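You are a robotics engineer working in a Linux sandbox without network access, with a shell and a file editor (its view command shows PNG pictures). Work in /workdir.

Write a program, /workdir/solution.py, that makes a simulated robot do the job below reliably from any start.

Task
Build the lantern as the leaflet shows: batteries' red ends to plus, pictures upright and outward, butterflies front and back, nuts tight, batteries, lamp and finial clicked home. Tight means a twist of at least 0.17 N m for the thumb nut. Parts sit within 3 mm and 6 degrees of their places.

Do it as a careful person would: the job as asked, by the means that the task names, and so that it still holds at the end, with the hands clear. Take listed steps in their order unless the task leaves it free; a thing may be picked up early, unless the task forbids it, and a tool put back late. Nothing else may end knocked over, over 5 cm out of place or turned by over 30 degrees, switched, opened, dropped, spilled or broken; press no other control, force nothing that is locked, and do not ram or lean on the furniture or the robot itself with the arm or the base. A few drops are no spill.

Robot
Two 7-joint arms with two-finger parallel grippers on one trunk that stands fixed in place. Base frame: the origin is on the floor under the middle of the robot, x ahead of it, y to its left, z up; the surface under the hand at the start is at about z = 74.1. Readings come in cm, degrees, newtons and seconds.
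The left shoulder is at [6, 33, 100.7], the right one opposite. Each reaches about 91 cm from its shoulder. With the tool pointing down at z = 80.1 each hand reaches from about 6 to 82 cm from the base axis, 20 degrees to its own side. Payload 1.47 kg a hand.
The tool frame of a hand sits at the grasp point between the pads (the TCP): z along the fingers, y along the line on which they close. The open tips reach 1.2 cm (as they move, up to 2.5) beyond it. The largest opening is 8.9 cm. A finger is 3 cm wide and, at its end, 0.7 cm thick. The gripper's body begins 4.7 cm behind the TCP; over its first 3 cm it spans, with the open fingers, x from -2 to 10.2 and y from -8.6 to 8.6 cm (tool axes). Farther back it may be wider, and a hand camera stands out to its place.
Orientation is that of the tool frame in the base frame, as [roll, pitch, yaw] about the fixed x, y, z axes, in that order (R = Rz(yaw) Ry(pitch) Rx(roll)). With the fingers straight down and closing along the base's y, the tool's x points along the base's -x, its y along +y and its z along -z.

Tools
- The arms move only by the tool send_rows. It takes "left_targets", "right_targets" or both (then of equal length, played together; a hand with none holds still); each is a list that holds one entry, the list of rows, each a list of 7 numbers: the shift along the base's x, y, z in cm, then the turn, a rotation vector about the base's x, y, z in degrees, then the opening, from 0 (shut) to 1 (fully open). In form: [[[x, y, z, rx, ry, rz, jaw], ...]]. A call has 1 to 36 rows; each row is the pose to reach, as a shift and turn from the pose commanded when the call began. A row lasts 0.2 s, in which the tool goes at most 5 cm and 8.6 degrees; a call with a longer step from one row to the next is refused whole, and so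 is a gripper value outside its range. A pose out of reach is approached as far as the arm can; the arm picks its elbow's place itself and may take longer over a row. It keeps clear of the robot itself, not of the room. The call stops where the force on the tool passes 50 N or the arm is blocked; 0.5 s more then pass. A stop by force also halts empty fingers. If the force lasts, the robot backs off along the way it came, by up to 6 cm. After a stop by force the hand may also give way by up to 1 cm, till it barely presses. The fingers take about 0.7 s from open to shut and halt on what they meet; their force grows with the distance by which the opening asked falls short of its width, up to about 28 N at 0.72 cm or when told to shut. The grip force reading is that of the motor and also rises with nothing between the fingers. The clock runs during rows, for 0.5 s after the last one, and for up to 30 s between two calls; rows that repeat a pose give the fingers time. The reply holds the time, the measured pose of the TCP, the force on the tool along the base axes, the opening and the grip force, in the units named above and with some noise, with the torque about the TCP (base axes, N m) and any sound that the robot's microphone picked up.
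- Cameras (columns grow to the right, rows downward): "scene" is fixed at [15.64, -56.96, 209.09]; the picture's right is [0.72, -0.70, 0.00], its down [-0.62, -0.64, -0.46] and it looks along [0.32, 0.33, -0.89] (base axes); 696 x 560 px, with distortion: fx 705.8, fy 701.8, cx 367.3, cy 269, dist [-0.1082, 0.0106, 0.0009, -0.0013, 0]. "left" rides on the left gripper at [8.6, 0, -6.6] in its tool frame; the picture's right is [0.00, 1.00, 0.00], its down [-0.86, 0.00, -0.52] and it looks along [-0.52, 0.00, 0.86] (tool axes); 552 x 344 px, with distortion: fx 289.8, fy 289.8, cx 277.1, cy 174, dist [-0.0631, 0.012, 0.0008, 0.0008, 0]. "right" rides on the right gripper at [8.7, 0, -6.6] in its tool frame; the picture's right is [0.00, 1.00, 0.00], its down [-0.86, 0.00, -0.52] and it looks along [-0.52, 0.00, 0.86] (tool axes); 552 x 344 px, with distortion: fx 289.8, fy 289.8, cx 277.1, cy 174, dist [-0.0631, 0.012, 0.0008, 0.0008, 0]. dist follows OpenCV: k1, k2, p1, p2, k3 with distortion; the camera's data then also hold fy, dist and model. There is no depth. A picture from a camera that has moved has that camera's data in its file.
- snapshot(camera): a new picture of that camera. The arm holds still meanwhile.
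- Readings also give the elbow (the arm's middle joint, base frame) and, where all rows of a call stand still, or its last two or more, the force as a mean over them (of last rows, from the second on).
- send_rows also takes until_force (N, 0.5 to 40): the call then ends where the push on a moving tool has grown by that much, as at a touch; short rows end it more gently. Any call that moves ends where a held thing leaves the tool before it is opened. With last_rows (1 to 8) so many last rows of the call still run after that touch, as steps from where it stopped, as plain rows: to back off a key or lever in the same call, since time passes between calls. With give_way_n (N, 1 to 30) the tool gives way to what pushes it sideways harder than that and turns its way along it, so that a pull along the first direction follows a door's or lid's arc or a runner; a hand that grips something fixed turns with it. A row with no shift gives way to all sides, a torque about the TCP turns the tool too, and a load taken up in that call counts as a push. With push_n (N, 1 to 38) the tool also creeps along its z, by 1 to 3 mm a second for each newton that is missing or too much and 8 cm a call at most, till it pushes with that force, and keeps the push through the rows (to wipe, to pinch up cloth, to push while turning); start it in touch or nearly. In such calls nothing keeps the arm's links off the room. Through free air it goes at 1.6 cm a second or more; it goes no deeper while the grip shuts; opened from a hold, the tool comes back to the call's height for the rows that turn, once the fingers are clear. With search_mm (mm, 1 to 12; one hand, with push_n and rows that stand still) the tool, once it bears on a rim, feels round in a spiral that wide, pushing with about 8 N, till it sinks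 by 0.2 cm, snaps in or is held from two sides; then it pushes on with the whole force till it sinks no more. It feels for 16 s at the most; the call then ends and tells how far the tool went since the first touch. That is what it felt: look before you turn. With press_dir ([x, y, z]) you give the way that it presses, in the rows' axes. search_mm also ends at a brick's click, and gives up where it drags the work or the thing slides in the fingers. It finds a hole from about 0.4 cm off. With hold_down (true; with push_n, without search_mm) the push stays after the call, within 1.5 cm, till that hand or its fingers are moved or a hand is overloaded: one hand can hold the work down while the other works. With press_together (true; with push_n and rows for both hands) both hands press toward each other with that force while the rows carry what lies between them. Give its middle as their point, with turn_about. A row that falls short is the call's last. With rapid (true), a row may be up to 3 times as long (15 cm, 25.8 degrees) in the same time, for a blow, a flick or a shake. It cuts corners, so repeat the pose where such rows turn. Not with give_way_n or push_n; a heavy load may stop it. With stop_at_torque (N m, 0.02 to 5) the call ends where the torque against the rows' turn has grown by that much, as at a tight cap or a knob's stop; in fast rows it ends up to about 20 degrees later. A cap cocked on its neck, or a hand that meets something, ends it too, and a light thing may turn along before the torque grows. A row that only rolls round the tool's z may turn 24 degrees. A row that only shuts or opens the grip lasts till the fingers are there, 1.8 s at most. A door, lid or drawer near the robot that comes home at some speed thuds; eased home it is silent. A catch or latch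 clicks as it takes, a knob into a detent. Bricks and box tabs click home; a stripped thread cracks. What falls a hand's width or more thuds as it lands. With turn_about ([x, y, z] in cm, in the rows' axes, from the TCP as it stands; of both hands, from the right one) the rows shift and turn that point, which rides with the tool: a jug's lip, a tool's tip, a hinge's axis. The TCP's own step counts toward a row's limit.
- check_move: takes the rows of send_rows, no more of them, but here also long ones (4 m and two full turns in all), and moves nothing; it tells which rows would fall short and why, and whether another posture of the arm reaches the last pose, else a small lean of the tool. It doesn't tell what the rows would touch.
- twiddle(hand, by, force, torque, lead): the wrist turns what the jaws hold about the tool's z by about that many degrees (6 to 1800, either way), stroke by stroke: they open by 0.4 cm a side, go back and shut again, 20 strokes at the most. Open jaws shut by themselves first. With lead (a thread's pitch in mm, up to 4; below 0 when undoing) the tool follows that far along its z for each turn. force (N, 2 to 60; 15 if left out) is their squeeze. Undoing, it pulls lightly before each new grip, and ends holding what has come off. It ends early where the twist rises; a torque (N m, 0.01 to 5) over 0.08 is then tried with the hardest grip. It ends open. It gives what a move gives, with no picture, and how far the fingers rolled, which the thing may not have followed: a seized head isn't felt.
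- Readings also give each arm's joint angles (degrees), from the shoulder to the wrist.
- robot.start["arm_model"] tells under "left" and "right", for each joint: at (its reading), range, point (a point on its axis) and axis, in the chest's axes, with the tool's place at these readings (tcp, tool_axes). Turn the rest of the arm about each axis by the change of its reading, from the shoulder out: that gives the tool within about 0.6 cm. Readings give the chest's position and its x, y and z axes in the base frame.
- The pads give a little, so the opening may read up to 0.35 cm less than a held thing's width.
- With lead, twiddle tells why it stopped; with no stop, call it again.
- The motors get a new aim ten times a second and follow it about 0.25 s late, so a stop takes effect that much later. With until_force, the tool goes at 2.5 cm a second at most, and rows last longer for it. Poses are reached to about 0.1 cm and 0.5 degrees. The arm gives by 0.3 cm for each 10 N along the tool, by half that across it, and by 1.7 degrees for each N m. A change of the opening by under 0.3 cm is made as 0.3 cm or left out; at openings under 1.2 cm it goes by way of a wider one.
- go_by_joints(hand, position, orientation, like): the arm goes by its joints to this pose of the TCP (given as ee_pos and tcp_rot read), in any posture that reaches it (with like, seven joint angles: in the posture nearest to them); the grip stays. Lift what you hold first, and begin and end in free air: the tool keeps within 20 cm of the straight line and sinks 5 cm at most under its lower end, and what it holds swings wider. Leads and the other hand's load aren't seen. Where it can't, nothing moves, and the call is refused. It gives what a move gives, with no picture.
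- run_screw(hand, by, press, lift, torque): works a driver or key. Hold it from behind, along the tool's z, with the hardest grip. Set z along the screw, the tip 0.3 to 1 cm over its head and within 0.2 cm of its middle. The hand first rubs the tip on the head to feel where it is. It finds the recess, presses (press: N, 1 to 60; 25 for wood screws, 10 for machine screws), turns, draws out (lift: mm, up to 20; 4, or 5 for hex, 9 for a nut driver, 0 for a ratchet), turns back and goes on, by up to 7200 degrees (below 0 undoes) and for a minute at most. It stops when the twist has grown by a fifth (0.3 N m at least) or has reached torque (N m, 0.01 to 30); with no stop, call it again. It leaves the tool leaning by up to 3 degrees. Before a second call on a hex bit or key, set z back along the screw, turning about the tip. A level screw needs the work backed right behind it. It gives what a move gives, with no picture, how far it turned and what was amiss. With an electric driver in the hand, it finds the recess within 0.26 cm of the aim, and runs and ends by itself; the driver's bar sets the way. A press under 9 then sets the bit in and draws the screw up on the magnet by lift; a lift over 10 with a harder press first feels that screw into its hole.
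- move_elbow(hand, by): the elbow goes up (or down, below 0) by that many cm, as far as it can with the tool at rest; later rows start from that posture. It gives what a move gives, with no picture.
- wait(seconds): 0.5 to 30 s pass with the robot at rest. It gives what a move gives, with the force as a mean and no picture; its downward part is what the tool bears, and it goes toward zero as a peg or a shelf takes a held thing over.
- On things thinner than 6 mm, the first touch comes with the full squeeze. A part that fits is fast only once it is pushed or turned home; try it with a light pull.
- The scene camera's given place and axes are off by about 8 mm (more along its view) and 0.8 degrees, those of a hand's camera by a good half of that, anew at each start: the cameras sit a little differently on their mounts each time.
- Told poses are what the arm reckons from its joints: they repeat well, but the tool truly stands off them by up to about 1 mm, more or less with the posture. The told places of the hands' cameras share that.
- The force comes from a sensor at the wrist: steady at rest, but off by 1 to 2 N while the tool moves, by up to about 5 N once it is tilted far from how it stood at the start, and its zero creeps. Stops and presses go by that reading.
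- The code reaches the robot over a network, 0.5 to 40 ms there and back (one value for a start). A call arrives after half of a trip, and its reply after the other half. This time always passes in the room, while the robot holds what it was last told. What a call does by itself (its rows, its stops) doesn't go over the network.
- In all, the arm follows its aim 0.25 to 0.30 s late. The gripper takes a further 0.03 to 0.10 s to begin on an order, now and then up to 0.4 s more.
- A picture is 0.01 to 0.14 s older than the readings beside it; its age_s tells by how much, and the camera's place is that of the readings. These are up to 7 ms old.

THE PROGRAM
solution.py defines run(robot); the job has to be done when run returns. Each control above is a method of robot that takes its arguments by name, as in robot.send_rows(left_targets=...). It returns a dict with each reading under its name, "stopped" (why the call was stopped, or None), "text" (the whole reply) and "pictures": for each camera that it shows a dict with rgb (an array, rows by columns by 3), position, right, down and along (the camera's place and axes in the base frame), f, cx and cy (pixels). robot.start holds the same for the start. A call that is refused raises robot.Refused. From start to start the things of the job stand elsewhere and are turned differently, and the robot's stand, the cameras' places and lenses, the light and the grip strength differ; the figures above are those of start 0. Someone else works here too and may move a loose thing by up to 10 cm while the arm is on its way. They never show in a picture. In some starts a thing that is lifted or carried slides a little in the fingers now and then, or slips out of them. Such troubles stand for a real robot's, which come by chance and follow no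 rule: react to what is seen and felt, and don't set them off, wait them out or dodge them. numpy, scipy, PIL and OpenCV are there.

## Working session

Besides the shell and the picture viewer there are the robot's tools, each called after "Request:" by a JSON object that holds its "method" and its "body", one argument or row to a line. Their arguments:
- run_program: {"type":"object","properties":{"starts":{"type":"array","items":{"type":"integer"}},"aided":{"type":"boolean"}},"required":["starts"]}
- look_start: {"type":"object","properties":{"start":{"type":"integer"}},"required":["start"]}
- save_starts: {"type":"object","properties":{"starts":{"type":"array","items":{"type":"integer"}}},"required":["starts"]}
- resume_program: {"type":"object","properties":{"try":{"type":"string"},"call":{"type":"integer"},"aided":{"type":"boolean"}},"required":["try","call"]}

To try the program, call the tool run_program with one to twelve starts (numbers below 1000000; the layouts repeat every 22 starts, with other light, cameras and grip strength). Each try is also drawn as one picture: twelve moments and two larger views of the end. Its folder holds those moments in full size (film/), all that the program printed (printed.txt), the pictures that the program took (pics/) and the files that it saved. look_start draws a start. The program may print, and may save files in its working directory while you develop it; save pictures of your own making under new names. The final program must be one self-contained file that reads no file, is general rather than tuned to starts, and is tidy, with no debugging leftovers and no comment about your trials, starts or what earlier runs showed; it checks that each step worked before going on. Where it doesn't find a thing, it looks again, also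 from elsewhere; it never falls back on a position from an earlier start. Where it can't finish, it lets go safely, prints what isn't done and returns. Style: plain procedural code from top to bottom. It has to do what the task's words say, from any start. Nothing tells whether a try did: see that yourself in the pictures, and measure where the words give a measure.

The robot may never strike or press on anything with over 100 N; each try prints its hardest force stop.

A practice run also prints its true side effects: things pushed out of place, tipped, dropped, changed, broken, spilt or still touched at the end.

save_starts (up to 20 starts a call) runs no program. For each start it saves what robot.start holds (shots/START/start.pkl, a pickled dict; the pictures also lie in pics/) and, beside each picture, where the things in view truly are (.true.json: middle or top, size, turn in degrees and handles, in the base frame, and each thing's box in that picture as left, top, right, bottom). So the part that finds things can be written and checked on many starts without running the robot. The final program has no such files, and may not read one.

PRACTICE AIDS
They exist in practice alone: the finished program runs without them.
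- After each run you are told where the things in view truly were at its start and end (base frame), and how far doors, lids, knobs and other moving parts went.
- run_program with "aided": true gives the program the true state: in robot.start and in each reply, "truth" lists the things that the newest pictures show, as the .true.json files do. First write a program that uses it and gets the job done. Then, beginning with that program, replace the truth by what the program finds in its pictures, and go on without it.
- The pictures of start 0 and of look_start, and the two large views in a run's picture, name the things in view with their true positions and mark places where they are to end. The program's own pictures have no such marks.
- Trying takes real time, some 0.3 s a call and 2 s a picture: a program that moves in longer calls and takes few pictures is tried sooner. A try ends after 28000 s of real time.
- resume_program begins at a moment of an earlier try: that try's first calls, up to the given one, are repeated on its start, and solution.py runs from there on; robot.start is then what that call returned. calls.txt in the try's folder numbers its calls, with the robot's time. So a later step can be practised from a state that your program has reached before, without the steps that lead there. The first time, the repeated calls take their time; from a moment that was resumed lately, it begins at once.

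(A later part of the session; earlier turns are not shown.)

```bash
cd /workdir && wc -l src/*.py && cat src/35_find.py src/50_look.py
```

```text
  150 src/10_basics.py
  195 src/20_shapes.py
   64 src/25_kinds.py
  161 src/30_vision.py
  154 src/35_find.py
  192 src/40_plan.py
  165 src/45_arm.py
  208 src/50_look.py
  114 src/55_handle.py
  242 src/60_job.py
 1645 total


# ---------------------------------------------------------------- finding things

# Ranges of hue, saturation and brightness, in a picture that is scaled so that the table is a grey of brightness 1.
COLOURS = {
    "wood": (2, 37, 0.22, 2, 0.15, 1.7), "black": (-999, 999, -1, 0.22, -1, 0.75), "white": (-999, 999, -1, 0.18, 1.36, 9),
    "paper": (-999, 999, -1, 0.3, 1.25, 9), "amber": (28, 60, 0.28, 2, 0.3, 9), "brass": (25, 72, 0.27, 2, 0.4, 9),
    "blue": (184, 226, 0.2, 2, 0.4, 9), "orange": (7, 32, 0.5, 2, 0.4, 9), "crimson": (-26, 8, 0.48, 2, 0.3, 9),
    "teal": (158, 197, 0.35, 2, 0.3, 9), "green": (95, 156, 0.24, 2, 0.3, 9), "red": (-17, 19, 0.45, 2, 0.8, 9),
    "pink": (-55, -3, 0.26, 2, 0.6, 9), "bare": (-999, 999, -1, 0.2, 0.62, 9),
}
LEAST_SUPPORT = 0.25

# How things are looked for: whether they may have fallen over, on which levels over the table, how far their height
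# and their two tilts may be off, and the least quality that counts as found.
AS_LAID = {"fallen": False, "levels": [0], "slack": (0.1, 0.2, 0.2), "least": 0.2}
FALLEN = {**AS_LAID, "fallen": True, "slack": (0.02, 0.2, 0.2), "least": 0.4}
PROPPED = {"fallen": True, "levels": (0.3, PLATE_TOP, FRAME_TOP), "slack": (0.5, 5, 5), "least": 0.33}


def tint(view, colour):
    """How much each pixel is of a colour, from 0 to 1."""
    if colour not in view["tints"]:
        hue, saturation, value = cv2.split(cv2.cvtColor(cv2.blur(view["image"], (3, 3)) / view["table"], cv2.COLOR_RGB2HSV))
        h0, h1, s0, s1, v0, v1 = COLOURS[colour]
        inside = np.minimum.reduce([((h1 - h0) / 2 - np.abs(wrapped(hue - (h0 + h1) / 2))) / 8, (saturation - s0) / 0.12,
                                    (s1 - saturation) / 0.12, (value - v0) / 0.2, (v1 - value) / 0.2])
        view["tints"][colour] = np.uint8(np.clip(inside + 0.5, 0, 1) * view["open"])
    return view["tints"][colour]


def colour_spots(shape):
    """For each colour of a shape, points that lie well inside its solids of that colour."""
    spots = {}
    for solid in shape["solids"]:
        if solid["colour"]:
            middle, half = solid["cloud"].mean(axis=0), np.ptp(solid["cloud"], axis=0) / 2
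            spots.setdefault(solid["colour"], []).extend(middle + (solid["cloud"] - middle) * np.maximum(1 - 0.5 / half, 0.5))
    return {colour: np.random.default_rng(0).permutation(points)[:40] for colour, points in spots.items()}


def spots_around(points):
    """Points beside a group of points, each as high as the highest of those near it."""
    trials = (points[:, None] + 1.5 * circle(12)).reshape(-1, 3)
    gaps = length(trials[:, None, :2] - points[:, :2])
    trials[:, 2] = np.where(gaps < 2.2, points[:, 2], 0).max(axis=1)
    return trials[gaps.min(axis=1) > 1.35]


def colour_map(views, colour, level):
    """For a grid of points, the share of the views that show a colour there."""
    shown, seen = np.zeros(level.shape[:2], np.float32), np.zeros(level.shape[:2], np.float32)
    for view in views:
        pixels = pixels_of(view, level)
        shown += sample(tint(view, colour), pixels)
        seen += sample(view["open"], pixels)
    return shown / (seen + 40)


def likely_places(views, shape, rest, period, middle, reach):
    """Places on the level of middle and within reach of it where the colours of a resting shape show, the best first."""
    cell, footprint = 0.4, apply(rest, cloud_of(shape))[:, :2]
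    xs, ys = [np.arange(-r, r, cell) for r in reach]
    grid = np.stack(np.meshgrid(xs, ys, [0]), -1)[:, :, 0] + middle
    maps, patterns = {}, []
    for colour, spots in colour_spots(shape).items():
        inside = apply(rest, spots)
        outside = spots_around(inside)
        beyond = length(outside[:, None, :2] - footprint).min(axis=1) > 0.6
        outside = outside[beyond] if beyond.sum() > 3 else outside
        patterns.append((colour, inside, outside[::len(outside) // 30 + 1]))
    best, best_yaw = np.zeros(grid.shape[:2]), np.zeros(grid.shape[:2])
    for yaw in range(0, max(period, 1), 5 if np.ptp(footprint) > 10 else 10):
        scores = []
        for colour, inside, outside in patterns:
            scores.append(0)
            for points, weight in ((inside, 1 / len(inside)), (outside, -0.5 / len(outside))):
                for x, y, z in np.rint(apply(turn(Z, yaw), points) / [cell, cell, 0.7]).astype(int):
                    if (colour, z) not in maps:
                        maps[colour, z] = np.pad(colour_map(views, colour, grid + 0.7 * z * Z), 64)
                    scores[-1] += weight * maps[colour, z][64 + y:, 64 + x:][:len(ys), :len(xs)]
        score = np.prod(np.maximum(scores, 0), axis=0) ** (1 / len(scores))
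        best, best_yaw = np.maximum(best, score), np.where(score > best, yaw, best_yaw)
    peaks = np.argwhere((best >= cv2.dilate(best, np.ones((9, 9)))) & (best > max(0.15, 0.3 * best.max())))
    return [shift(*grid[row, column]) @ turn(Z, best_yaw[row, column]) for row, column in sorted(peaks, key=lambda peak: -best[tuple(peak)])]


def colour_support(views, shape, pose, screens, unseen=0.0):
    """How well the views show the shape's colours where it is, from 0 to 1."""
    shares = []
    for colour, spots in colour_spots(shape).items():
        spots = apply(pose, spots)
        covers = screens + [({"solids": [solid]}, pose) for solid in shape["solids"] if solid["colour"] != colour]
        shown = np.concatenate([sample(tint(view, colour), pixels_of(view, spots)[None])[0][in_sight(view, spots, covers)]
                                for view in views])
        shares += [shown.mean() / 255] if len(shown) > 3 else []
    return np.prod(shares) ** (1 / len(shares)) if shares else unseen


def screens_of(things):
    return [(KINDS[thing["kind"]]["shape"], thing["pose"]) for thing in things]


def points_of(thing):
    return apply(thing["pose"], cloud_of(KINDS[thing["kind"]]["shape"]))


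def overlaps(thing, others):
    """Whether a thing would share its room with one of the others."""
    shape = KINDS[thing["kind"]]["shape"]
    spots = apply(thing["pose"], np.concatenate(list(colour_spots(shape).values())))
    for other_shape, pose in screens_of(others):
        local = apply(inverse(pose), spots)
        inside = [np.all(local @ solid["planes"][:, :3].T < solid["planes"][:, 3] + 0.15, axis=1) for solid in other_shape["solids"]]
        same = other_shape is shape and length(pose[:3, 3] - thing["pose"][:3, 3]) < 1.2 + 0.3 * np.ptp(cloud_of(shape)[:, 0])
        if same or np.any(inside, axis=0).mean() > 0.1:
            return True
    return False


def examined(views, kind, pose, others, slack=AS_LAID["slack"], unseen=0.0):
    """The thing of a kind that fits the views best near a pose, with how well it does as its "quality"."""
    shape, screens = KINDS[kind]["shape"], screens_of(others)
    wide = [0.35 + 0.04 * np.ptp(cloud_of(shape)[:, 0]), 0.5, *slack, 7]
    for spread in (wide, wide, [0.15, 0.15, *np.minimum(slack, (0.1, 0.5, 0.5)), 2]):
        pivot = shift(*apply(pose, cloud_of(shape).mean(axis=0))) @ turn(Z, heading(pose[:3, 1]) - 90)
        pose, support = fit_pose(views, shape, pose, spread, screens, pivot)
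    return {"kind": kind, "pose": pose, "seat": None, "quality": support * np.sqrt(colour_support(views, shape, pose, screens, unseen))}


def find(views, kind, middle, reach, others, count, how):
    """Up to count things of a kind that rest within reach of a point on the table."""
    shape, found, chosen = KINDS[kind]["shape"], [], []
    rests = KINDS[kind]["rests"] + (KINDS[kind].get("falls", []) if how["fallen"] else [])
    for (rest, period, twists), level in itertools.product(rests, how["levels"]):
        places = likely_places(views, shape, rest, period, middle + level * Z, reach)[:40]
        poses = (place @ turn(Z, twist) @ rest for place in places for twist in twists)
        likely = (pose for pose in poses if not overlaps({"kind": kind, "pose": pose}, others)
                  and colour_support(views, shape, pose, screens_of(others)) > 0.25)
        found += [examined(views, kind, pose, others, how["slack"]) for pose in itertools.islice(likely, (3 * count + 2) * len(twists))]
    for thing in sorted(found, key=lambda thing: -thing["quality"]):
        if thing["quality"] > how["least"] and not overlaps(thing, others + chosen):
            chosen.append(thing)
    return chosen[:count]


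def plus_side(views, pose):
    """The base's pose, turned so that its x points to the red plus marks."""
    def redness(turned):
        marks = apply(turned, np.concatenate([0.15 * circle(4) + [1, y, PLATE_TOP] for y in (-1.4, 1.4)]))
        shown = np.concatenate([sample(view["image"], pixels_of(view, marks)[None])[0][in_sight(view, marks, [])] for view in views])
        return np.mean(np.log((shown[:, 0] + 5) / (shown[:, 1] + 5))) if len(shown) else 0
    return max(pose, pose @ turn(Z, 180), key=redness)


# ---------------------------------------------------------------- looking round

TABLE_MIDDLE, TABLE_REACH = (62, -10), (38, 58)
SURVEY = ((-5, 36, -10), (-5, 58, 0), (18, 59, 0), (38, 59, 0), (42, 40, -10), (18, 36, -10))


def survey_views(shop, pitched=0):
    """Pictures of the whole table by both hands, from places given by bearing and distance from the shoulder."""
    views = []
    for hand in HANDS:
        for bearing, distance, pitch in SURVEY:
            position = shop[hand]["points"][0] + apply(turn(Z, -SIDE[hand] * bearing), [distance, 0, 4])
            go_to(shop, hand, tool_at(position, SIDE[hand] * (20 - bearing), pitch + pitched), FULL_OPENING)
            views.append(look(shop, hand))
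    return views


def viewpoints(shop, hand, point, distance):
    """Poses, well apart, from which a hand's camera looks at a point from a distance: the handiest first."""
    points, boxes, chosen = obstacles(shop), hand_boxes(0, FULL_OPENING), []
    tools = [tool_at(point, yaw, pitch) @ shift(0.52 * distance - 8.6, 0, 6.6 - 0.86 * distance)
             for yaw in range(0, 360, 30) for pitch in (-10, 5, 20)]
    tools = [tool for tool in tools if abs(tool[1, 3]) < max(38, abs(point[1]))]
    costs = [tilt(tool) / 10 + pose_cost(shop, hand, tool, boxes, points) for tool in tools]
    for index in np.argsort(costs):
        tool = tools[index]
        if costs[index] < np.inf and hand_gap(tool, boxes, points) > 3 and all(tool[:3, 1] @ other[:3, 1] < 0.3 for other in chosen):
            chosen.append(tool)
    return chosen


def views_of(shop, point, count, distance, hands=HANDS):
    """Pictures of a point from several sides: by the hand that is at work unless only the other gets there, and from
    farther off where there is no room."""
    views = []
    for farther, hand in itertools.product((0, 6, 12), sorted(hands, key=lambda hand: shop[hand]["parked"])):
        if len(views) < count:
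            for tool in viewpoints(shop, hand, point, distance + farther)[:count - len(views)]:
                go_to(shop, hand, tool, FULL_OPENING)
                views.append(look(shop, hand))
    return views


def place_lantern(shop, pose):
    """Notes where the base stands, with all that is built on it."""
    shop["lantern"] = pose
    for thing in built(shop):
        thing["pose"] = pose @ thing["seat"]


def built(shop):
    return [thing for thing in shop["things"] if thing["seat"] is not None]


def loose(shop, *kinds):
    """The things of some kinds that are not built in, the nearest first."""
    things = [thing for thing in shop["things"] if thing["seat"] is None and thing["kind"] in kinds]
    return sorted(things, key=lambda thing: length(thing["pose"][:2, 3]))


def count_missing(shop, kind):
    return KINDS[kind]["count"] - sum(thing["kind"] == kind for thing in shop["things"])


def calibrate_on_base(shop, base, earlier_views, count):
    """Has each hand look at the base from several sides, which gives its camera's mount and the table's height."""
    heights = []
    for hand in sorted(HANDS, key=lambda hand: shop[hand]["parked"]):
        views = views_of(shop, base["pose"][:3, 3] + 3 * Z, count, 26, [hand])
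        views += [view for view in earlier_views if view["mount"] is shop[hand]["eye"]["mount"]]
        if views:
            base["pose"] = plus_side(views, calibrate(views, calibrate(views, base["pose"])))
            heights.append(base["pose"][2, 3])
    shop["table"] = np.mean(heights)


def find_missing(shop, views):
    """Adds to the shop's things those that are not known and show in the views as they were laid out."""
    for kind in KINDS:
        missing = count_missing(shop, kind)
        panels = [thing["pose"] for thing in loose(shop, *PANELS)]
        if missing and kind == "rack" and len(panels) == 4:
            centre = np.mean(panels, axis=0)
            pose = shift(*centre[:2, 3], shop["table"]) @ turn(Z, heading(centre[:, 0]))
            shop["things"].append(examined(views, kind, pose, shop["things"]))
            for panel in panels:
                panel[2, 3] = (pose @ IN_RACK)[2, 3]
        elif missing and kind != "rack":
            shop["things"] += find(views, kind, np.r_[TABLE_MIDDLE, shop["table"]], TABLE_REACH, shop["things"], missing, AS_LAID)


def apart_from_things(shop, points):
    known = np.concatenate([points_of(thing)[::3, :2] for thing in shop["things"]])
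    return np.array([point for point in points if length(known - point[:2]).min() > 2]).reshape(-1, 3)


def find_clutter(shop, views):
    """Points on whatever else lies on the table, and beyond its edge."""
    grid = np.stack(np.meshgrid(np.arange(18.0, 80), np.arange(-44.0, 52), [shop["table"] + 0.6]), -1)[:, :, 0]
    covered = cv2.morphologyEx(np.uint8(colour_map(views, "bare", grid) < 0.25), cv2.MORPH_OPEN, np.ones((3, 3), np.uint8))
    points = apart_from_things(shop, grid[covered > 0])
    shop["clutter"] = np.r_[points, points + Z]


def find_base(shop, views):
    """Finds the base, if it shows, and sets up the cameras by it. The leaflet is only sought to keep the hands off it."""
    for hand in HANDS:
        own = [view for view in views if view["mount"] is shop[hand]["eye"]["mount"]]
        shop[hand]["eye"]["table"][:] = np.median([view["image"][::8, ::8] for view in own], axis=(0, 1, 2))
        calibrate(own)
        calibrate(own)
    for base in find(views, "base", np.r_[TABLE_MIDDLE, shop["table"]], TABLE_REACH, [], 1, {**AS_LAID, "slack": (0.6, 0.2, 0.2)}):
        shop["table"] = base["pose"][2, 3]
        shop["things"] = [base] + find(views, "leaflet", np.r_[TABLE_MIDDLE, shop["table"]], TABLE_REACH, [base], 1, AS_LAID)
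        calibrate_on_base(shop, base, views, 2)
        shop["things"] = [base]


def survey(shop):
    """Finds the kit and the clutter round it, looking again from other angles while anything is missing."""
    views, shop["things"] = [], []
    for pitched in (0, 8, -6):
        views += survey_views(shop, pitched)
        if not shop["things"]:
            find_base(shop, views)
        if shop["things"]:
            find_missing(shop, views)
            find_clutter(shop, views)
        if not any(count_missing(shop, kind) for kind in KINDS):
            break
    note("found", [(thing["kind"][:3], round(float(thing["quality"]), 2)) for thing in shop["things"] if thing["quality"] < 0.4], len(shop["things"]))


def confirm(shop, thing, kind, last):
    """Adds a thing to the shop's if new and nearer pictures bear it out. A panel that shows its back is taken to have
    tipped the short way from its last pose."""
    others, shop["things"] = shop["things"], shop["things"] + [thing]
    try:
        views = views_of(shop, points_of(thing).mean(axis=0), 3, 22)
    finally:
        shop["things"] = others
    thing = examined(views, thing["kind"], thing["pose"], others, PROPPED["slack"])
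    note("confirm", thing["kind"], thing["pose"][:3, 3], lean(thing["pose"]), thing["quality"])
    if thing["kind"] != kind:
        ways_round = thing["pose"], thing["pose"] @ shift(z=8.7) @ turn(Y, 180)
        thing.update(kind=kind, pose=min(ways_round, key=lambda pose: length(step_between(last, pose)[3:])))
    if thing["quality"] > FALLEN["least"]:
        shop["things"].append(thing)


def find_lost(shop, views, last, middle, reach):
    """Looks in the views for the parts that are missing or have left their places."""
    for thing in loose(shop, *PARTS):
        if colour_support(views, *screens_of([thing])[0], screens_of(others_than(shop, thing)), unseen=1) < 0.15:
            note("gone", thing["kind"])
            shop["things"] = others_than(shop, thing)
    for how, kind in itertools.product((FALLEN, PROPPED), PARTS):
        if count_missing(shop, kind):
            sides = (kind, "panel's back") if kind in PANELS else (kind,)
            found = sum((find(views, side, np.r_[middle[:2], shop["table"]], reach, shop["things"], 3, how) for side in sides), [])
            for thing in sorted(found, key=lambda thing: -thing["quality"]):
                note("candidate", thing["kind"], how is PROPPED, thing["pose"][:3, 3], lean(thing["pose"]), thing["quality"])
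                if count_missing(shop, kind):
                    confirm(shop, thing, kind, last)
    shop["clutter"] = apart_from_things(shop, shop["clutter"])


def search(shop, part):
    """Looks for a part: first round the pose at which it was last known, if any, then over the whole table."""
    kind, last = part["kind"], part["pose"]
    views = [] if last is None else views_of(shop, np.r_[last[:2, 3], shop["table"] + 2], 3, 32)
    shop["things"], shop["in doubt"] = others_than(shop, part), None
    if views:
        find_lost(shop, views, last, last[:2, 3], (18, 18))
    for pitched in (4, -6):
        if count_missing(shop, kind):
            find_lost(shop, survey_views(shop, pitched), UPRIGHT if last is None else last, TABLE_MIDDLE, TABLE_REACH)


def fit_lantern(shop, views, spread, offsets=((0, 0),)):
    """Moves the lantern to where all that is built fits the views best, seeking from these offsets. Returns the support."""
    sights, best = [], 0.15
    for view in views:
        seen = [(thing["seat"], visible_edges(view, *screens_of([thing])[0], screens_of(others_than(shop, thing)))) for thing in built(shop)]
        sights.append((view, np.concatenate([np.c_[apply(seat, edges[:, :3]), edges[:, 3:] @ seat[:3, :3].T] for seat, edges in seen])))
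    sights = [sight for sight in sights if len(sight[1]) >= 12]
    for start in [shift(x, y, shop["table"] - shop["lantern"][2, 3]) @ shop["lantern"] for x, y in offsets if sights]:
        before = [inverse(camera_of(view)) @ start for view, _ in sights]
        step, support = fit(sights, lambda step: before @ from_step(step), [spread, spread, 0.05, 0, 0, 7 * spread])
        if support > best:
            place_lantern(shop, start @ from_step(step))
            best = support
            note("lantern", support, step)
    return best


def measure_lantern(shop, views):
    """Finds the lantern anew, as it shifts a little while it is worked on. Returns whether it was seen."""
    return any(fit_lantern(shop, views, spread) > 0.35 for spread in (0.25, 0.8, 1.5)) or fit_lantern(shop, views, 0.4) > LEAST_SUPPORT


def search_lantern(shop):
    """Looks from several sides whether the lantern has been moved farther."""
    views = views_of(shop, shop["lantern"][:3, 3] + 4 * Z, 3, 36)
    fit_lantern(shop, views, 1.2, itertools.product(range(-12, 13, 2), repeat=2))
    measure_lantern(shop, views)
```

```bash
cd /workdir && cat src/55_handle.py src/60_job.py
```

```text
# ---------------------------------------------------------------- handling parts
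# A hand's "load" is the plan that it carries out, with the part and the pose that it was taken from. From the moment
# that a hand reaches for a part till it has set it down, the part is "in doubt": after a trouble it is looked for anew.

def take(shop, part, plan):
    """Picks a part up, looking twice on the way whether it still lies there."""
    hand, kind, planned, others = plan["hand"], part["kind"], part["pose"], others_than(shop, part)
    note("take", kind, hand, plan["cost"], "tilt", tilt(planned @ plan["grip"]), tilt(plan["goal"] @ plan["grip"]), plan["width"], planned[:3, 3])
    shop["failed"].append(planned @ plan["grip"])
    go_to(shop, hand, backed_off(planned @ plan["grip"], 7), plan["opening"])
    shop["in doubt"] = part
    wobble = 3 if kind in PANELS and lean(planned) < 15 else 0.2
    seen = examined([look(shop, hand)], kind, planned, others, (0.1, wobble, 0.2), unseen=1)
    require(seen["quality"] > LEAST_SUPPORT, f"the {kind} was not seen in its place")
    require(length(step_between(planned, seen["pose"]) / [1, 1, 1, 10, 10, 10]) < 1.2, f"the {kind} has moved")
    require(move(shop, hand, backed_off(seen["pose"] @ plan["grip"], 2 * plan["depth"] + 1.5), 6), "the hand met something")
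    part["pose"], support = fit_pose([look(shop, hand)], KINDS[kind]["shape"], seen["pose"], [0.15, 0.15, 0.03, 0, 0, 2], screens_of(others))
    note("near", kind, seen["quality"], support, step_between(seen["pose"], part["pose"]))
    require(support > LEAST_SUPPORT, f"the {kind} was not seen between the fingers")
    tool = part["pose"] @ plan["grip"]
    move(shop, hand, tool, 2.5, until_force=6)
    require(length(step_between(tool_of(shop, hand), tool)[:3]) < 0.35, f"the fingers met something beside the {kind}")
    if finger_height(tool, plan["width"]) < points_of(part)[:, 2].min() + 0.05:
        lift(shop, hand, -0.8, 0.5, until_force=3)
    set_opening(shop, hand, 0)
    if abs(opening_of(shop, hand) + 0.1 - plan["width"]) > 0.45:
        set_opening(shop, hand, plan["opening"])
        raise RuntimeError(f"the fingers missed the {kind}")
    shop["failed"].pop()
    shop[hand]["load"] = {**plan, "part": part, "source": part["pose"]}
    lift(shop, hand, 3, 6)
    require(holding(shop, hand), f"the {kind} slipped out")


def measure_load(shop, hand, view):
    """Finds how the part lies in the fingers, where it may have slid down. Returns whether it was seen there."""
    load, tool = shop[hand]["load"], view["tool"]
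    kind, was, best = load["part"]["kind"], tool @ inverse(load["grip"]), LEAST_SUPPORT
    require(holding(shop, hand), f"the {kind} slipped out")
    pivot = shift(*apply(tool, (tip_depth(load["width"]) - load["depth"]) * Z)) @ turn(Z, heading(tool[:3, 1]) - 90)
    overlap = points_of({"kind": kind, "pose": was})[:, 2].max() - finger_height(tool, load["width"])
    trials = [(slide, [0.08, 0.04, 0.3, 0.3, 1.5, 1.5]) for slide in np.arange(0, np.clip(overlap - 0.5, 0.1, 2.5), 0.7)]
    for slide, spread in trials + [(0, [0.4, 0.04, 0.7, 0.5, 6, 2])]:
        pose, support = fit_pose([view], KINDS[kind]["shape"], shift(z=-slide) @ was, spread, pivot=pivot)
        if support > best:
            load["part"]["pose"], load["grip"], best = pose, inverse(pose) @ tool, support + 0.06
    note("load", kind, best - 0.06, step_between(np.eye(4), inverse(pivot) @ load["part"]["pose"] @ inverse(was) @ pivot))
    return best > LEAST_SUPPORT


def height_over(shop, hand, goal):
    return (tool_of(shop, hand) @ inverse(shop[hand]["load"]["grip"]) - goal)[2, 3]


def lower(shop, hand, goal):
    """Lowers the load till it touches, the last bit slowly."""
    if lift(shop, hand, 0.6 - height_over(shop, hand, goal), 2, until_force=6):
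        lift(shop, hand, -1.2, 0.8, until_force=5)


def let_go(shop, hand, rise):
    load = shop[hand]["load"]
    load["part"]["pose"] = tool_of(shop, hand) @ inverse(load["grip"])
    set_opening(shop, hand, load["width"] + LETTING_GO)
    shop[hand]["load"] = None
    lift(shop, hand, rise)


def set_down(shop, hand, goal):
    """Puts the load down outside the lantern, trying a little aside where it meets something too early."""
    load = shop[hand]["load"]
    go_to(shop, hand, shift(z=3) @ goal @ load["grip"])
    measure_load(shop, hand, look(shop, hand))
    for aside in np.r_[np.zeros((1, 3)), 0.25 * circle(4), 0.5 * circle(4)]:
        move(shop, hand, shift(*aside + 2 * Z) @ goal @ load["grip"], 6)
        lower(shop, hand, goal)
        require(holding(shop, hand), f"the {load['part']['kind']} slipped out")
        note("set down", height_over(shop, hand, goal))
        if height_over(shop, hand, goal) < 0.6:
            break
    let_go(shop, hand, 5)
    load["part"]["pose"], shop["in doubt"] = shift(*aside) @ goal, None


def free_hand(shop, hand):
    """Puts back what a hand still holds, and draws the hand up."""
    if holding(shop, hand):
        set_down(shop, hand, shop[hand]["load"]["source"])
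    elif shop[hand]["load"]:
        part = shop[hand]["load"]["part"]
        let_go(shop, hand, 3)
        part["pose"] = shift(z=shop["table"] - points_of(part)[:, 2].min()) @ part["pose"]
    elif tool_of(shop, hand)[2, 3] < shop["table"] + 18:
        move(shop, hand, backed_off(tool_of(shop, hand), 5), 6)


def persist(shop, action, *arguments):
    """Does an action. After each trouble it frees the hands, looks for the lantern and the part in doubt, and tries again."""
    for attempt in range(10):
        try:
            for hand in HANDS if attempt else ():
                free_hand(shop, hand)
            if attempt and built(shop):
                search_lantern(shop)
            if shop["in doubt"]:
                search(shop, shop["in doubt"])
            return action(shop, *arguments)
        except (RuntimeError, shop["robot"].Refused) as error:
            trouble = str(error)
            print(f"Trying again, as {trouble}.")
            note("TROUBLE", trouble)
    raise LookupError(trouble)


# ---------------------------------------------------------------- the leaflet's steps

TIGHT, SPARE = 0.2, 0.08    # N m: the twist that a nut must be felt to take, and how much more is then tried


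def steps():
    """For each part in the leaflet's order: its seat in the base's frame, the turns about its z that do as well, how it
    is set down, how high over the seat it may first touch ("slack") and, if it may be pressed, the height of its top."""
    def step(kind, seat, turns, heights, slack, **more):
        return {**PLAINLY, "kind": kind, "seat": seat, "turns": turns, "heights": heights, "slack": slack,
                "clicks": False, "part": None, **more}
    sides = (("butterfly", 0), ("tulip", 90), ("butterfly", 180), ("tulip", 270))
    return ([step("battery", shift(0, y, 2.75) @ turn(Y, 90), (0, -8, 8), (13, 2.2), 1.2, clicks=True, top=0.7)
             for y in (-1.4, 1.4)]
            + [step("lamp", shift(z=PLATE_TOP), (0, 180), (13, 2.8), 0.6, clicks=True, top=4.8),
               step("shade", shift(z=4.06), ROUND, (11, 3.5), 0.5)]
            + [step("post", shift(x, y, 1.5), SQUARE, (13.5,), 0.5) for x, y in RODS]
            + [step(kind, turn(Z, side) @ shift(0, -4.6, PLATE_TOP), [0], (13, 9.9), 6, top=8.7, ledge=ROD_TOP + 0.3, slide=5.5)
               for kind, side in sides]
            + [step("frame", shift(z=FRAME_TOP - 1), SQUARE, (4.5,), 0.5)]
            + [step("nut", shift(x, y, FRAME_TOP), ROUND, (6, 2.4), 0.75, most_tilt=3) for x, y in RODS]
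            + [step("roof", shift(z=11.1), ROUND, (5, 2.4), 0.35),
               step("finial", shift(z=15.1), ROUND, (6, 2.4), 0.65, clicks=True, top=3.25)])


def goals_of(shop, step):
    return [(shop["lantern"] @ step["seat"] @ turn(Z, angle), 0) for angle in step["turns"]]


def job_cost(shop, pose):
    """How awkward it would be, with the base at a pose, to build in the parts that are not round."""
    trial, total = {**shop, "things": [dict(thing) for thing in shop["things"]], "lantern": pose}, 0
    loose(trial, "base")[0].update(seat=UPRIGHT, pose=pose)
    for step in steps():
        for part in loose(trial, step["kind"])[:1]:
            if step["turns"] != ROUND:
                plan = best_plan(trial, part, part["pose"], goals_of(trial, step), step)
                if not plan and step["kind"] not in PANELS:
                    plan = best_plan(trial, part, part["pose"], [(part["pose"], 10)], PLAINLY)
                total += plan["cost"] if plan else 80
            part.update(seat=step["seat"], pose=pose @ step["seat"])
    return total


def stand_base(shop):
    """Stands the base where the hands can best bring all parts to it, unless its own place is about as good."""
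    if not loose(shop, "base"):
        raise LookupError("the base was not found")
    base = loose(shop, "base")[0]
    goals = [min([shift(*place) @ turn(Z, yaw + side) for side in SQUARE], key=lambda goal: abs(step_between(base["pose"], goal)[5]))
             for place in free_places(shop, base, 11)[:3] for yaw in (0, 45)]
    plan = best_plan(shop, base, base["pose"], [(goal, job_cost(shop, goal)) for goal in goals], PLAINLY)
    if plan and plan["cost"] < job_cost(shop, base["pose"]):
        take(shop, base, plan)
        set_down(shop, plan["hand"], plan["goal"])
    calibrate_on_base(shop, base, [], 3)
    base["seat"] = UPRIGHT
    place_lantern(shop, base["pose"])


def next_move(shop, step):
    """The part to take next and its plan, and whether that is for the step's seat. If no part can go there directly,
    one is first laid nearer or on another face, or a neighbour that hems it in is moved away."""
    parts, goals = loose(shop, step["kind"]), goals_of(shop, step)
    for part in parts:
        plan = best_plan(shop, part, part["pose"], goals, step)
        if plan:
            return part, plan, True
    for part in parts:
        plan = relay_plan(shop, part, goals, step)
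        if plan:
            return part, plan, False
    movable = [thing for thing in loose(shop, *PARTS) if thing["kind"] not in PANELS and thing is not parts[0]]
    for neighbour in sorted(movable, key=lambda thing: length(points_of(thing) - parts[0]["pose"][:3, 3]).min())[:3]:
        plan = best_plan(shop, neighbour, neighbour["pose"], [(stop, 0) for stop in stopovers(shop, neighbour)], PLAINLY)
        if plan and relay_plan({**shop, "things": others_than(shop, neighbour)}, parts[0], goals, step):
            return neighbour, plan, False
    shop["in doubt"] = parts[0]
    raise RuntimeError(f"the {step['kind']} cannot be reached")


def line_up(shop, hand, seat, heights):
    """Brings the load to these heights over its seat, measuring both in the same picture before each move."""
    load = shop[hand]["load"]
    for height in heights:
        view = look(shop, hand)
        require(measure_load(shop, hand, view), f"the {load['part']['kind']} was not seen in the fingers")
        require(measure_lantern(shop, [view]), "the lantern was not seen in its place")
        require(move(shop, hand, shift(z=height) @ shop["lantern"] @ seat @ load["grip"], 6), "the hand was stopped over the seat")


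def insert(shop, hand, step, seat):
    """Lowers the load into its seat. Where it catches, it feels for the way in or is lined up anew a little aside."""
    load, heights = shop[hand]["load"], step["heights"]
    go_to(shop, hand, shift(z=heights[0]) @ shop["lantern"] @ seat @ load["grip"])
    line_up(shop, hand, seat, heights[1:])
    for aside in np.r_[np.zeros((2, 3)), 0.15 * circle(4), 0.35 * circle(4)]:
        line_up(shop, hand, shift(*aside) @ seat, heights[-1:])
        goal = shift(z=shop["table"]) @ seat
        if step["kind"] in PANELS:
            lift(shop, hand, shop["table"] + step["ledge"] - finger_height(tool_of(shop, hand), load["width"]), 2, until_force=6)
        else:
            lower(shop, hand, goal)
            note("touch", step["kind"], height_over(shop, hand, goal))
            wiggle = np.array([0, 1, 2, 1, 0, -1, -2, -1] * 2 + [0]) * (7 if step["turns"] == ROUND else 1)
            for force, options in ((5, {"twists": wiggle}), (8, {"search_mm": 3})):
                if height_over(shop, hand, goal) > step["slack"] and holding(shop, hand):
                    push_down(shop, hand, force, **options)
                    ease_off(shop, hand)
        note("in", step["kind"], height_over(shop, hand, goal))
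        require(holding(shop, hand), f"the {step['kind']} slipped out")
        if height_over(shop, hand, goal) < step["slack"] or shop["clicked"]:
            return
        lift(shop, hand, heights[-1] - height_over(shop, hand, goal), 4)
    shop["failed"].append(load["source"] @ load["grip"])
    raise RuntimeError(f"the {step['kind']} did not go in")


def tighten(shop, hand):
    """Takes the nut higher up, so that the fingers stay off the frame, and screws it down. Returns whether it got tight."""
    load = shop[hand]["load"]
    set_opening(shop, hand, load["width"] + LETTING_GO)
    lift(shop, hand, 0.75 - finger_height(load["grip"], load["width"]))
    for _ in range(4):
        set_opening(shop, hand, 0)
        require(holding(shop, hand), "the nut came off its rod")
        if screw(shop, hand, 1800, TIGHT):
            screw(shop, hand, 20, TIGHT + SPARE)
            return True
    return False


def push_home(shop, hand, forces):
    """Pushes harder and harder till a click is heard."""
    for force in forces:
        if not shop["clicked"]:
            push_down(shop, hand, force)
            note("pushed", force, shop["clicked"])


def put_in(shop, step):
    """Fetches the step's part, and leaves it in its seat."""
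    if not loose(shop, step["kind"]):
        search(shop, {"kind": step["kind"], "pose": None})
    if not loose(shop, step["kind"]):
        raise LookupError(f"the {step['kind']} was not found")
    for _ in range(4):
        part, plan, direct = next_move(shop, step)
        take(shop, part, plan)
        if direct:
            break
        set_down(shop, plan["hand"], plan["goal"])
    require(direct, f"the {step['kind']} cannot be taken the way its seat needs")
    hand, seat, shop["clicked"] = plan["hand"], inverse(shop["lantern"]) @ plan["goal"], False
    insert(shop, hand, step, seat)
    if step["clicks"]:
        push_home(shop, hand, (12, 22, 30))
    still_loose = step["kind"] == "nut" and not tighten(shop, hand)
    let_go(shop, hand, max(6, shop["table"] + ROD_TOP + 4 - tool_of(shop, hand)[2, 3]))
    if still_loose:
        raise LookupError("a nut did not get tight")
    step["part"], part["seat"], shop["in doubt"] = part, seat, None
    place_lantern(shop, shop["lantern"])


def press(shop, step, forces):
    """Presses on the step's part with the shut fingertips. Returns how far its top then stands too high."""
    top, points = step["part"]["pose"][:3, 3] + (step["top"] + tip_depth(0)) * Z, obstacles(shop, step["part"])
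    choices = itertools.product(HANDS, [tool_at(top, heading(shop["lantern"][:3, 0]) + yaw) for yaw in SQUARE])
    hand, tool = min(choices, key=lambda choice: pose_cost(shop, *choice, hand_boxes(0, 0), points))
    require(pose_cost(shop, hand, tool, hand_boxes(0, 0), points) < np.inf, f"the {step['kind']} cannot be pressed")
    go_to(shop, hand, shift(z=step["slack"] + 1) @ tool)
    move(shop, hand, shift(z=-0.5) @ tool, 2, until_force=5)
    push_home(shop, hand, forces)
    proud = tool_of(shop, hand)[2, 3] - tool[2, 3]
    note("pressed", step["kind"], proud)
    lift(shop, hand, max(6, shop["table"] + ROD_TOP + 4 - top[2]))
    return proud


def looks_seated(shop, part, views):
    if not measure_lantern(shop, views):
        return False
    pose, support = fit_pose(views, *screens_of([part])[0], [0.1, 0.1, 0.3, 1, 1, 2], screens_of(others_than(shop, part)))
    note("seated", part["kind"], support, step_between(part["pose"], pose))
    return support > LEAST_SUPPORT and np.all(np.abs(step_between(part["pose"], pose)) < [0.3, 0.3, 0.3, 6, 6, 6])


def build_in(shop, step):
    """Does one step, and checks by sound, touch and sight that it has worked."""
    if not step["part"]:
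        put_in(shop, step)
    part = step["part"]
    seated = looks_seated(shop, part, [look(shop, hand_at_work(shop))])
    if step["clicks"] and not shop["clicked"]:
        require(press(shop, step, (20, 30, 38)) < 0.15 or shop["clicked"], f"the {step['kind']} did not click home")
        seated = looks_seated(shop, part, [look(shop, hand_at_work(shop))])
    if seated or looks_seated(shop, part, views_of(shop, points_of(part).mean(axis=0), 3, 24)):
        return
    if step["kind"] in PANELS and abs(press(shop, step, [10])) < 0.3:
        return
    if not shop["clicked"] and step["kind"] != "nut":
        step["part"], part["seat"], shop["in doubt"] = None, None, part
    raise RuntimeError(f"the {step['kind']} does not sit in its place")


def withdraw(shop):
    for hand in sorted(HANDS, key=lambda hand: shop[hand]["parked"]):
        free_hand(shop, hand)
        park(shop, hand)


def build(shop, todo):
    while todo:
        checkpoint(shop, todo)
        persist(shop, build_in, todo[0])
        todo.pop(0)


def run(robot):
    shop = {"robot": robot, "reply": robot.start, "table": 74.1, "things": [], "clutter": np.zeros((0, 3)),
            "failed": [], "in doubt": None, "clicked": False}
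    for hand in HANDS:
        shop[hand] = {**read_arm(robot.start, hand), "jaw": FULL_OPENING, "load": None, "parked": False,
                      "eye": {"mount": np.eye(4), "table": np.ones(3, np.float32)}}
        shop["reply"] = robot.move_elbow(hand=hand, by=12)
    todo = steps()
    try:
        persist(shop, survey)
        persist(shop, stand_base)
        build(shop, todo)
        print("The lantern is built.")
    except LookupError as error:
        print(f"Giving up, as {error}. Not built in: {', '.join(step['kind'] for step in todo)}.")
        note("GIVING UP", traceback.format_exc()[-400:])
    shop["in doubt"] = None
    try:
        persist(shop, withdraw)
    except LookupError as error:
        print(f"The hands could not be parked, as {error}.")
```

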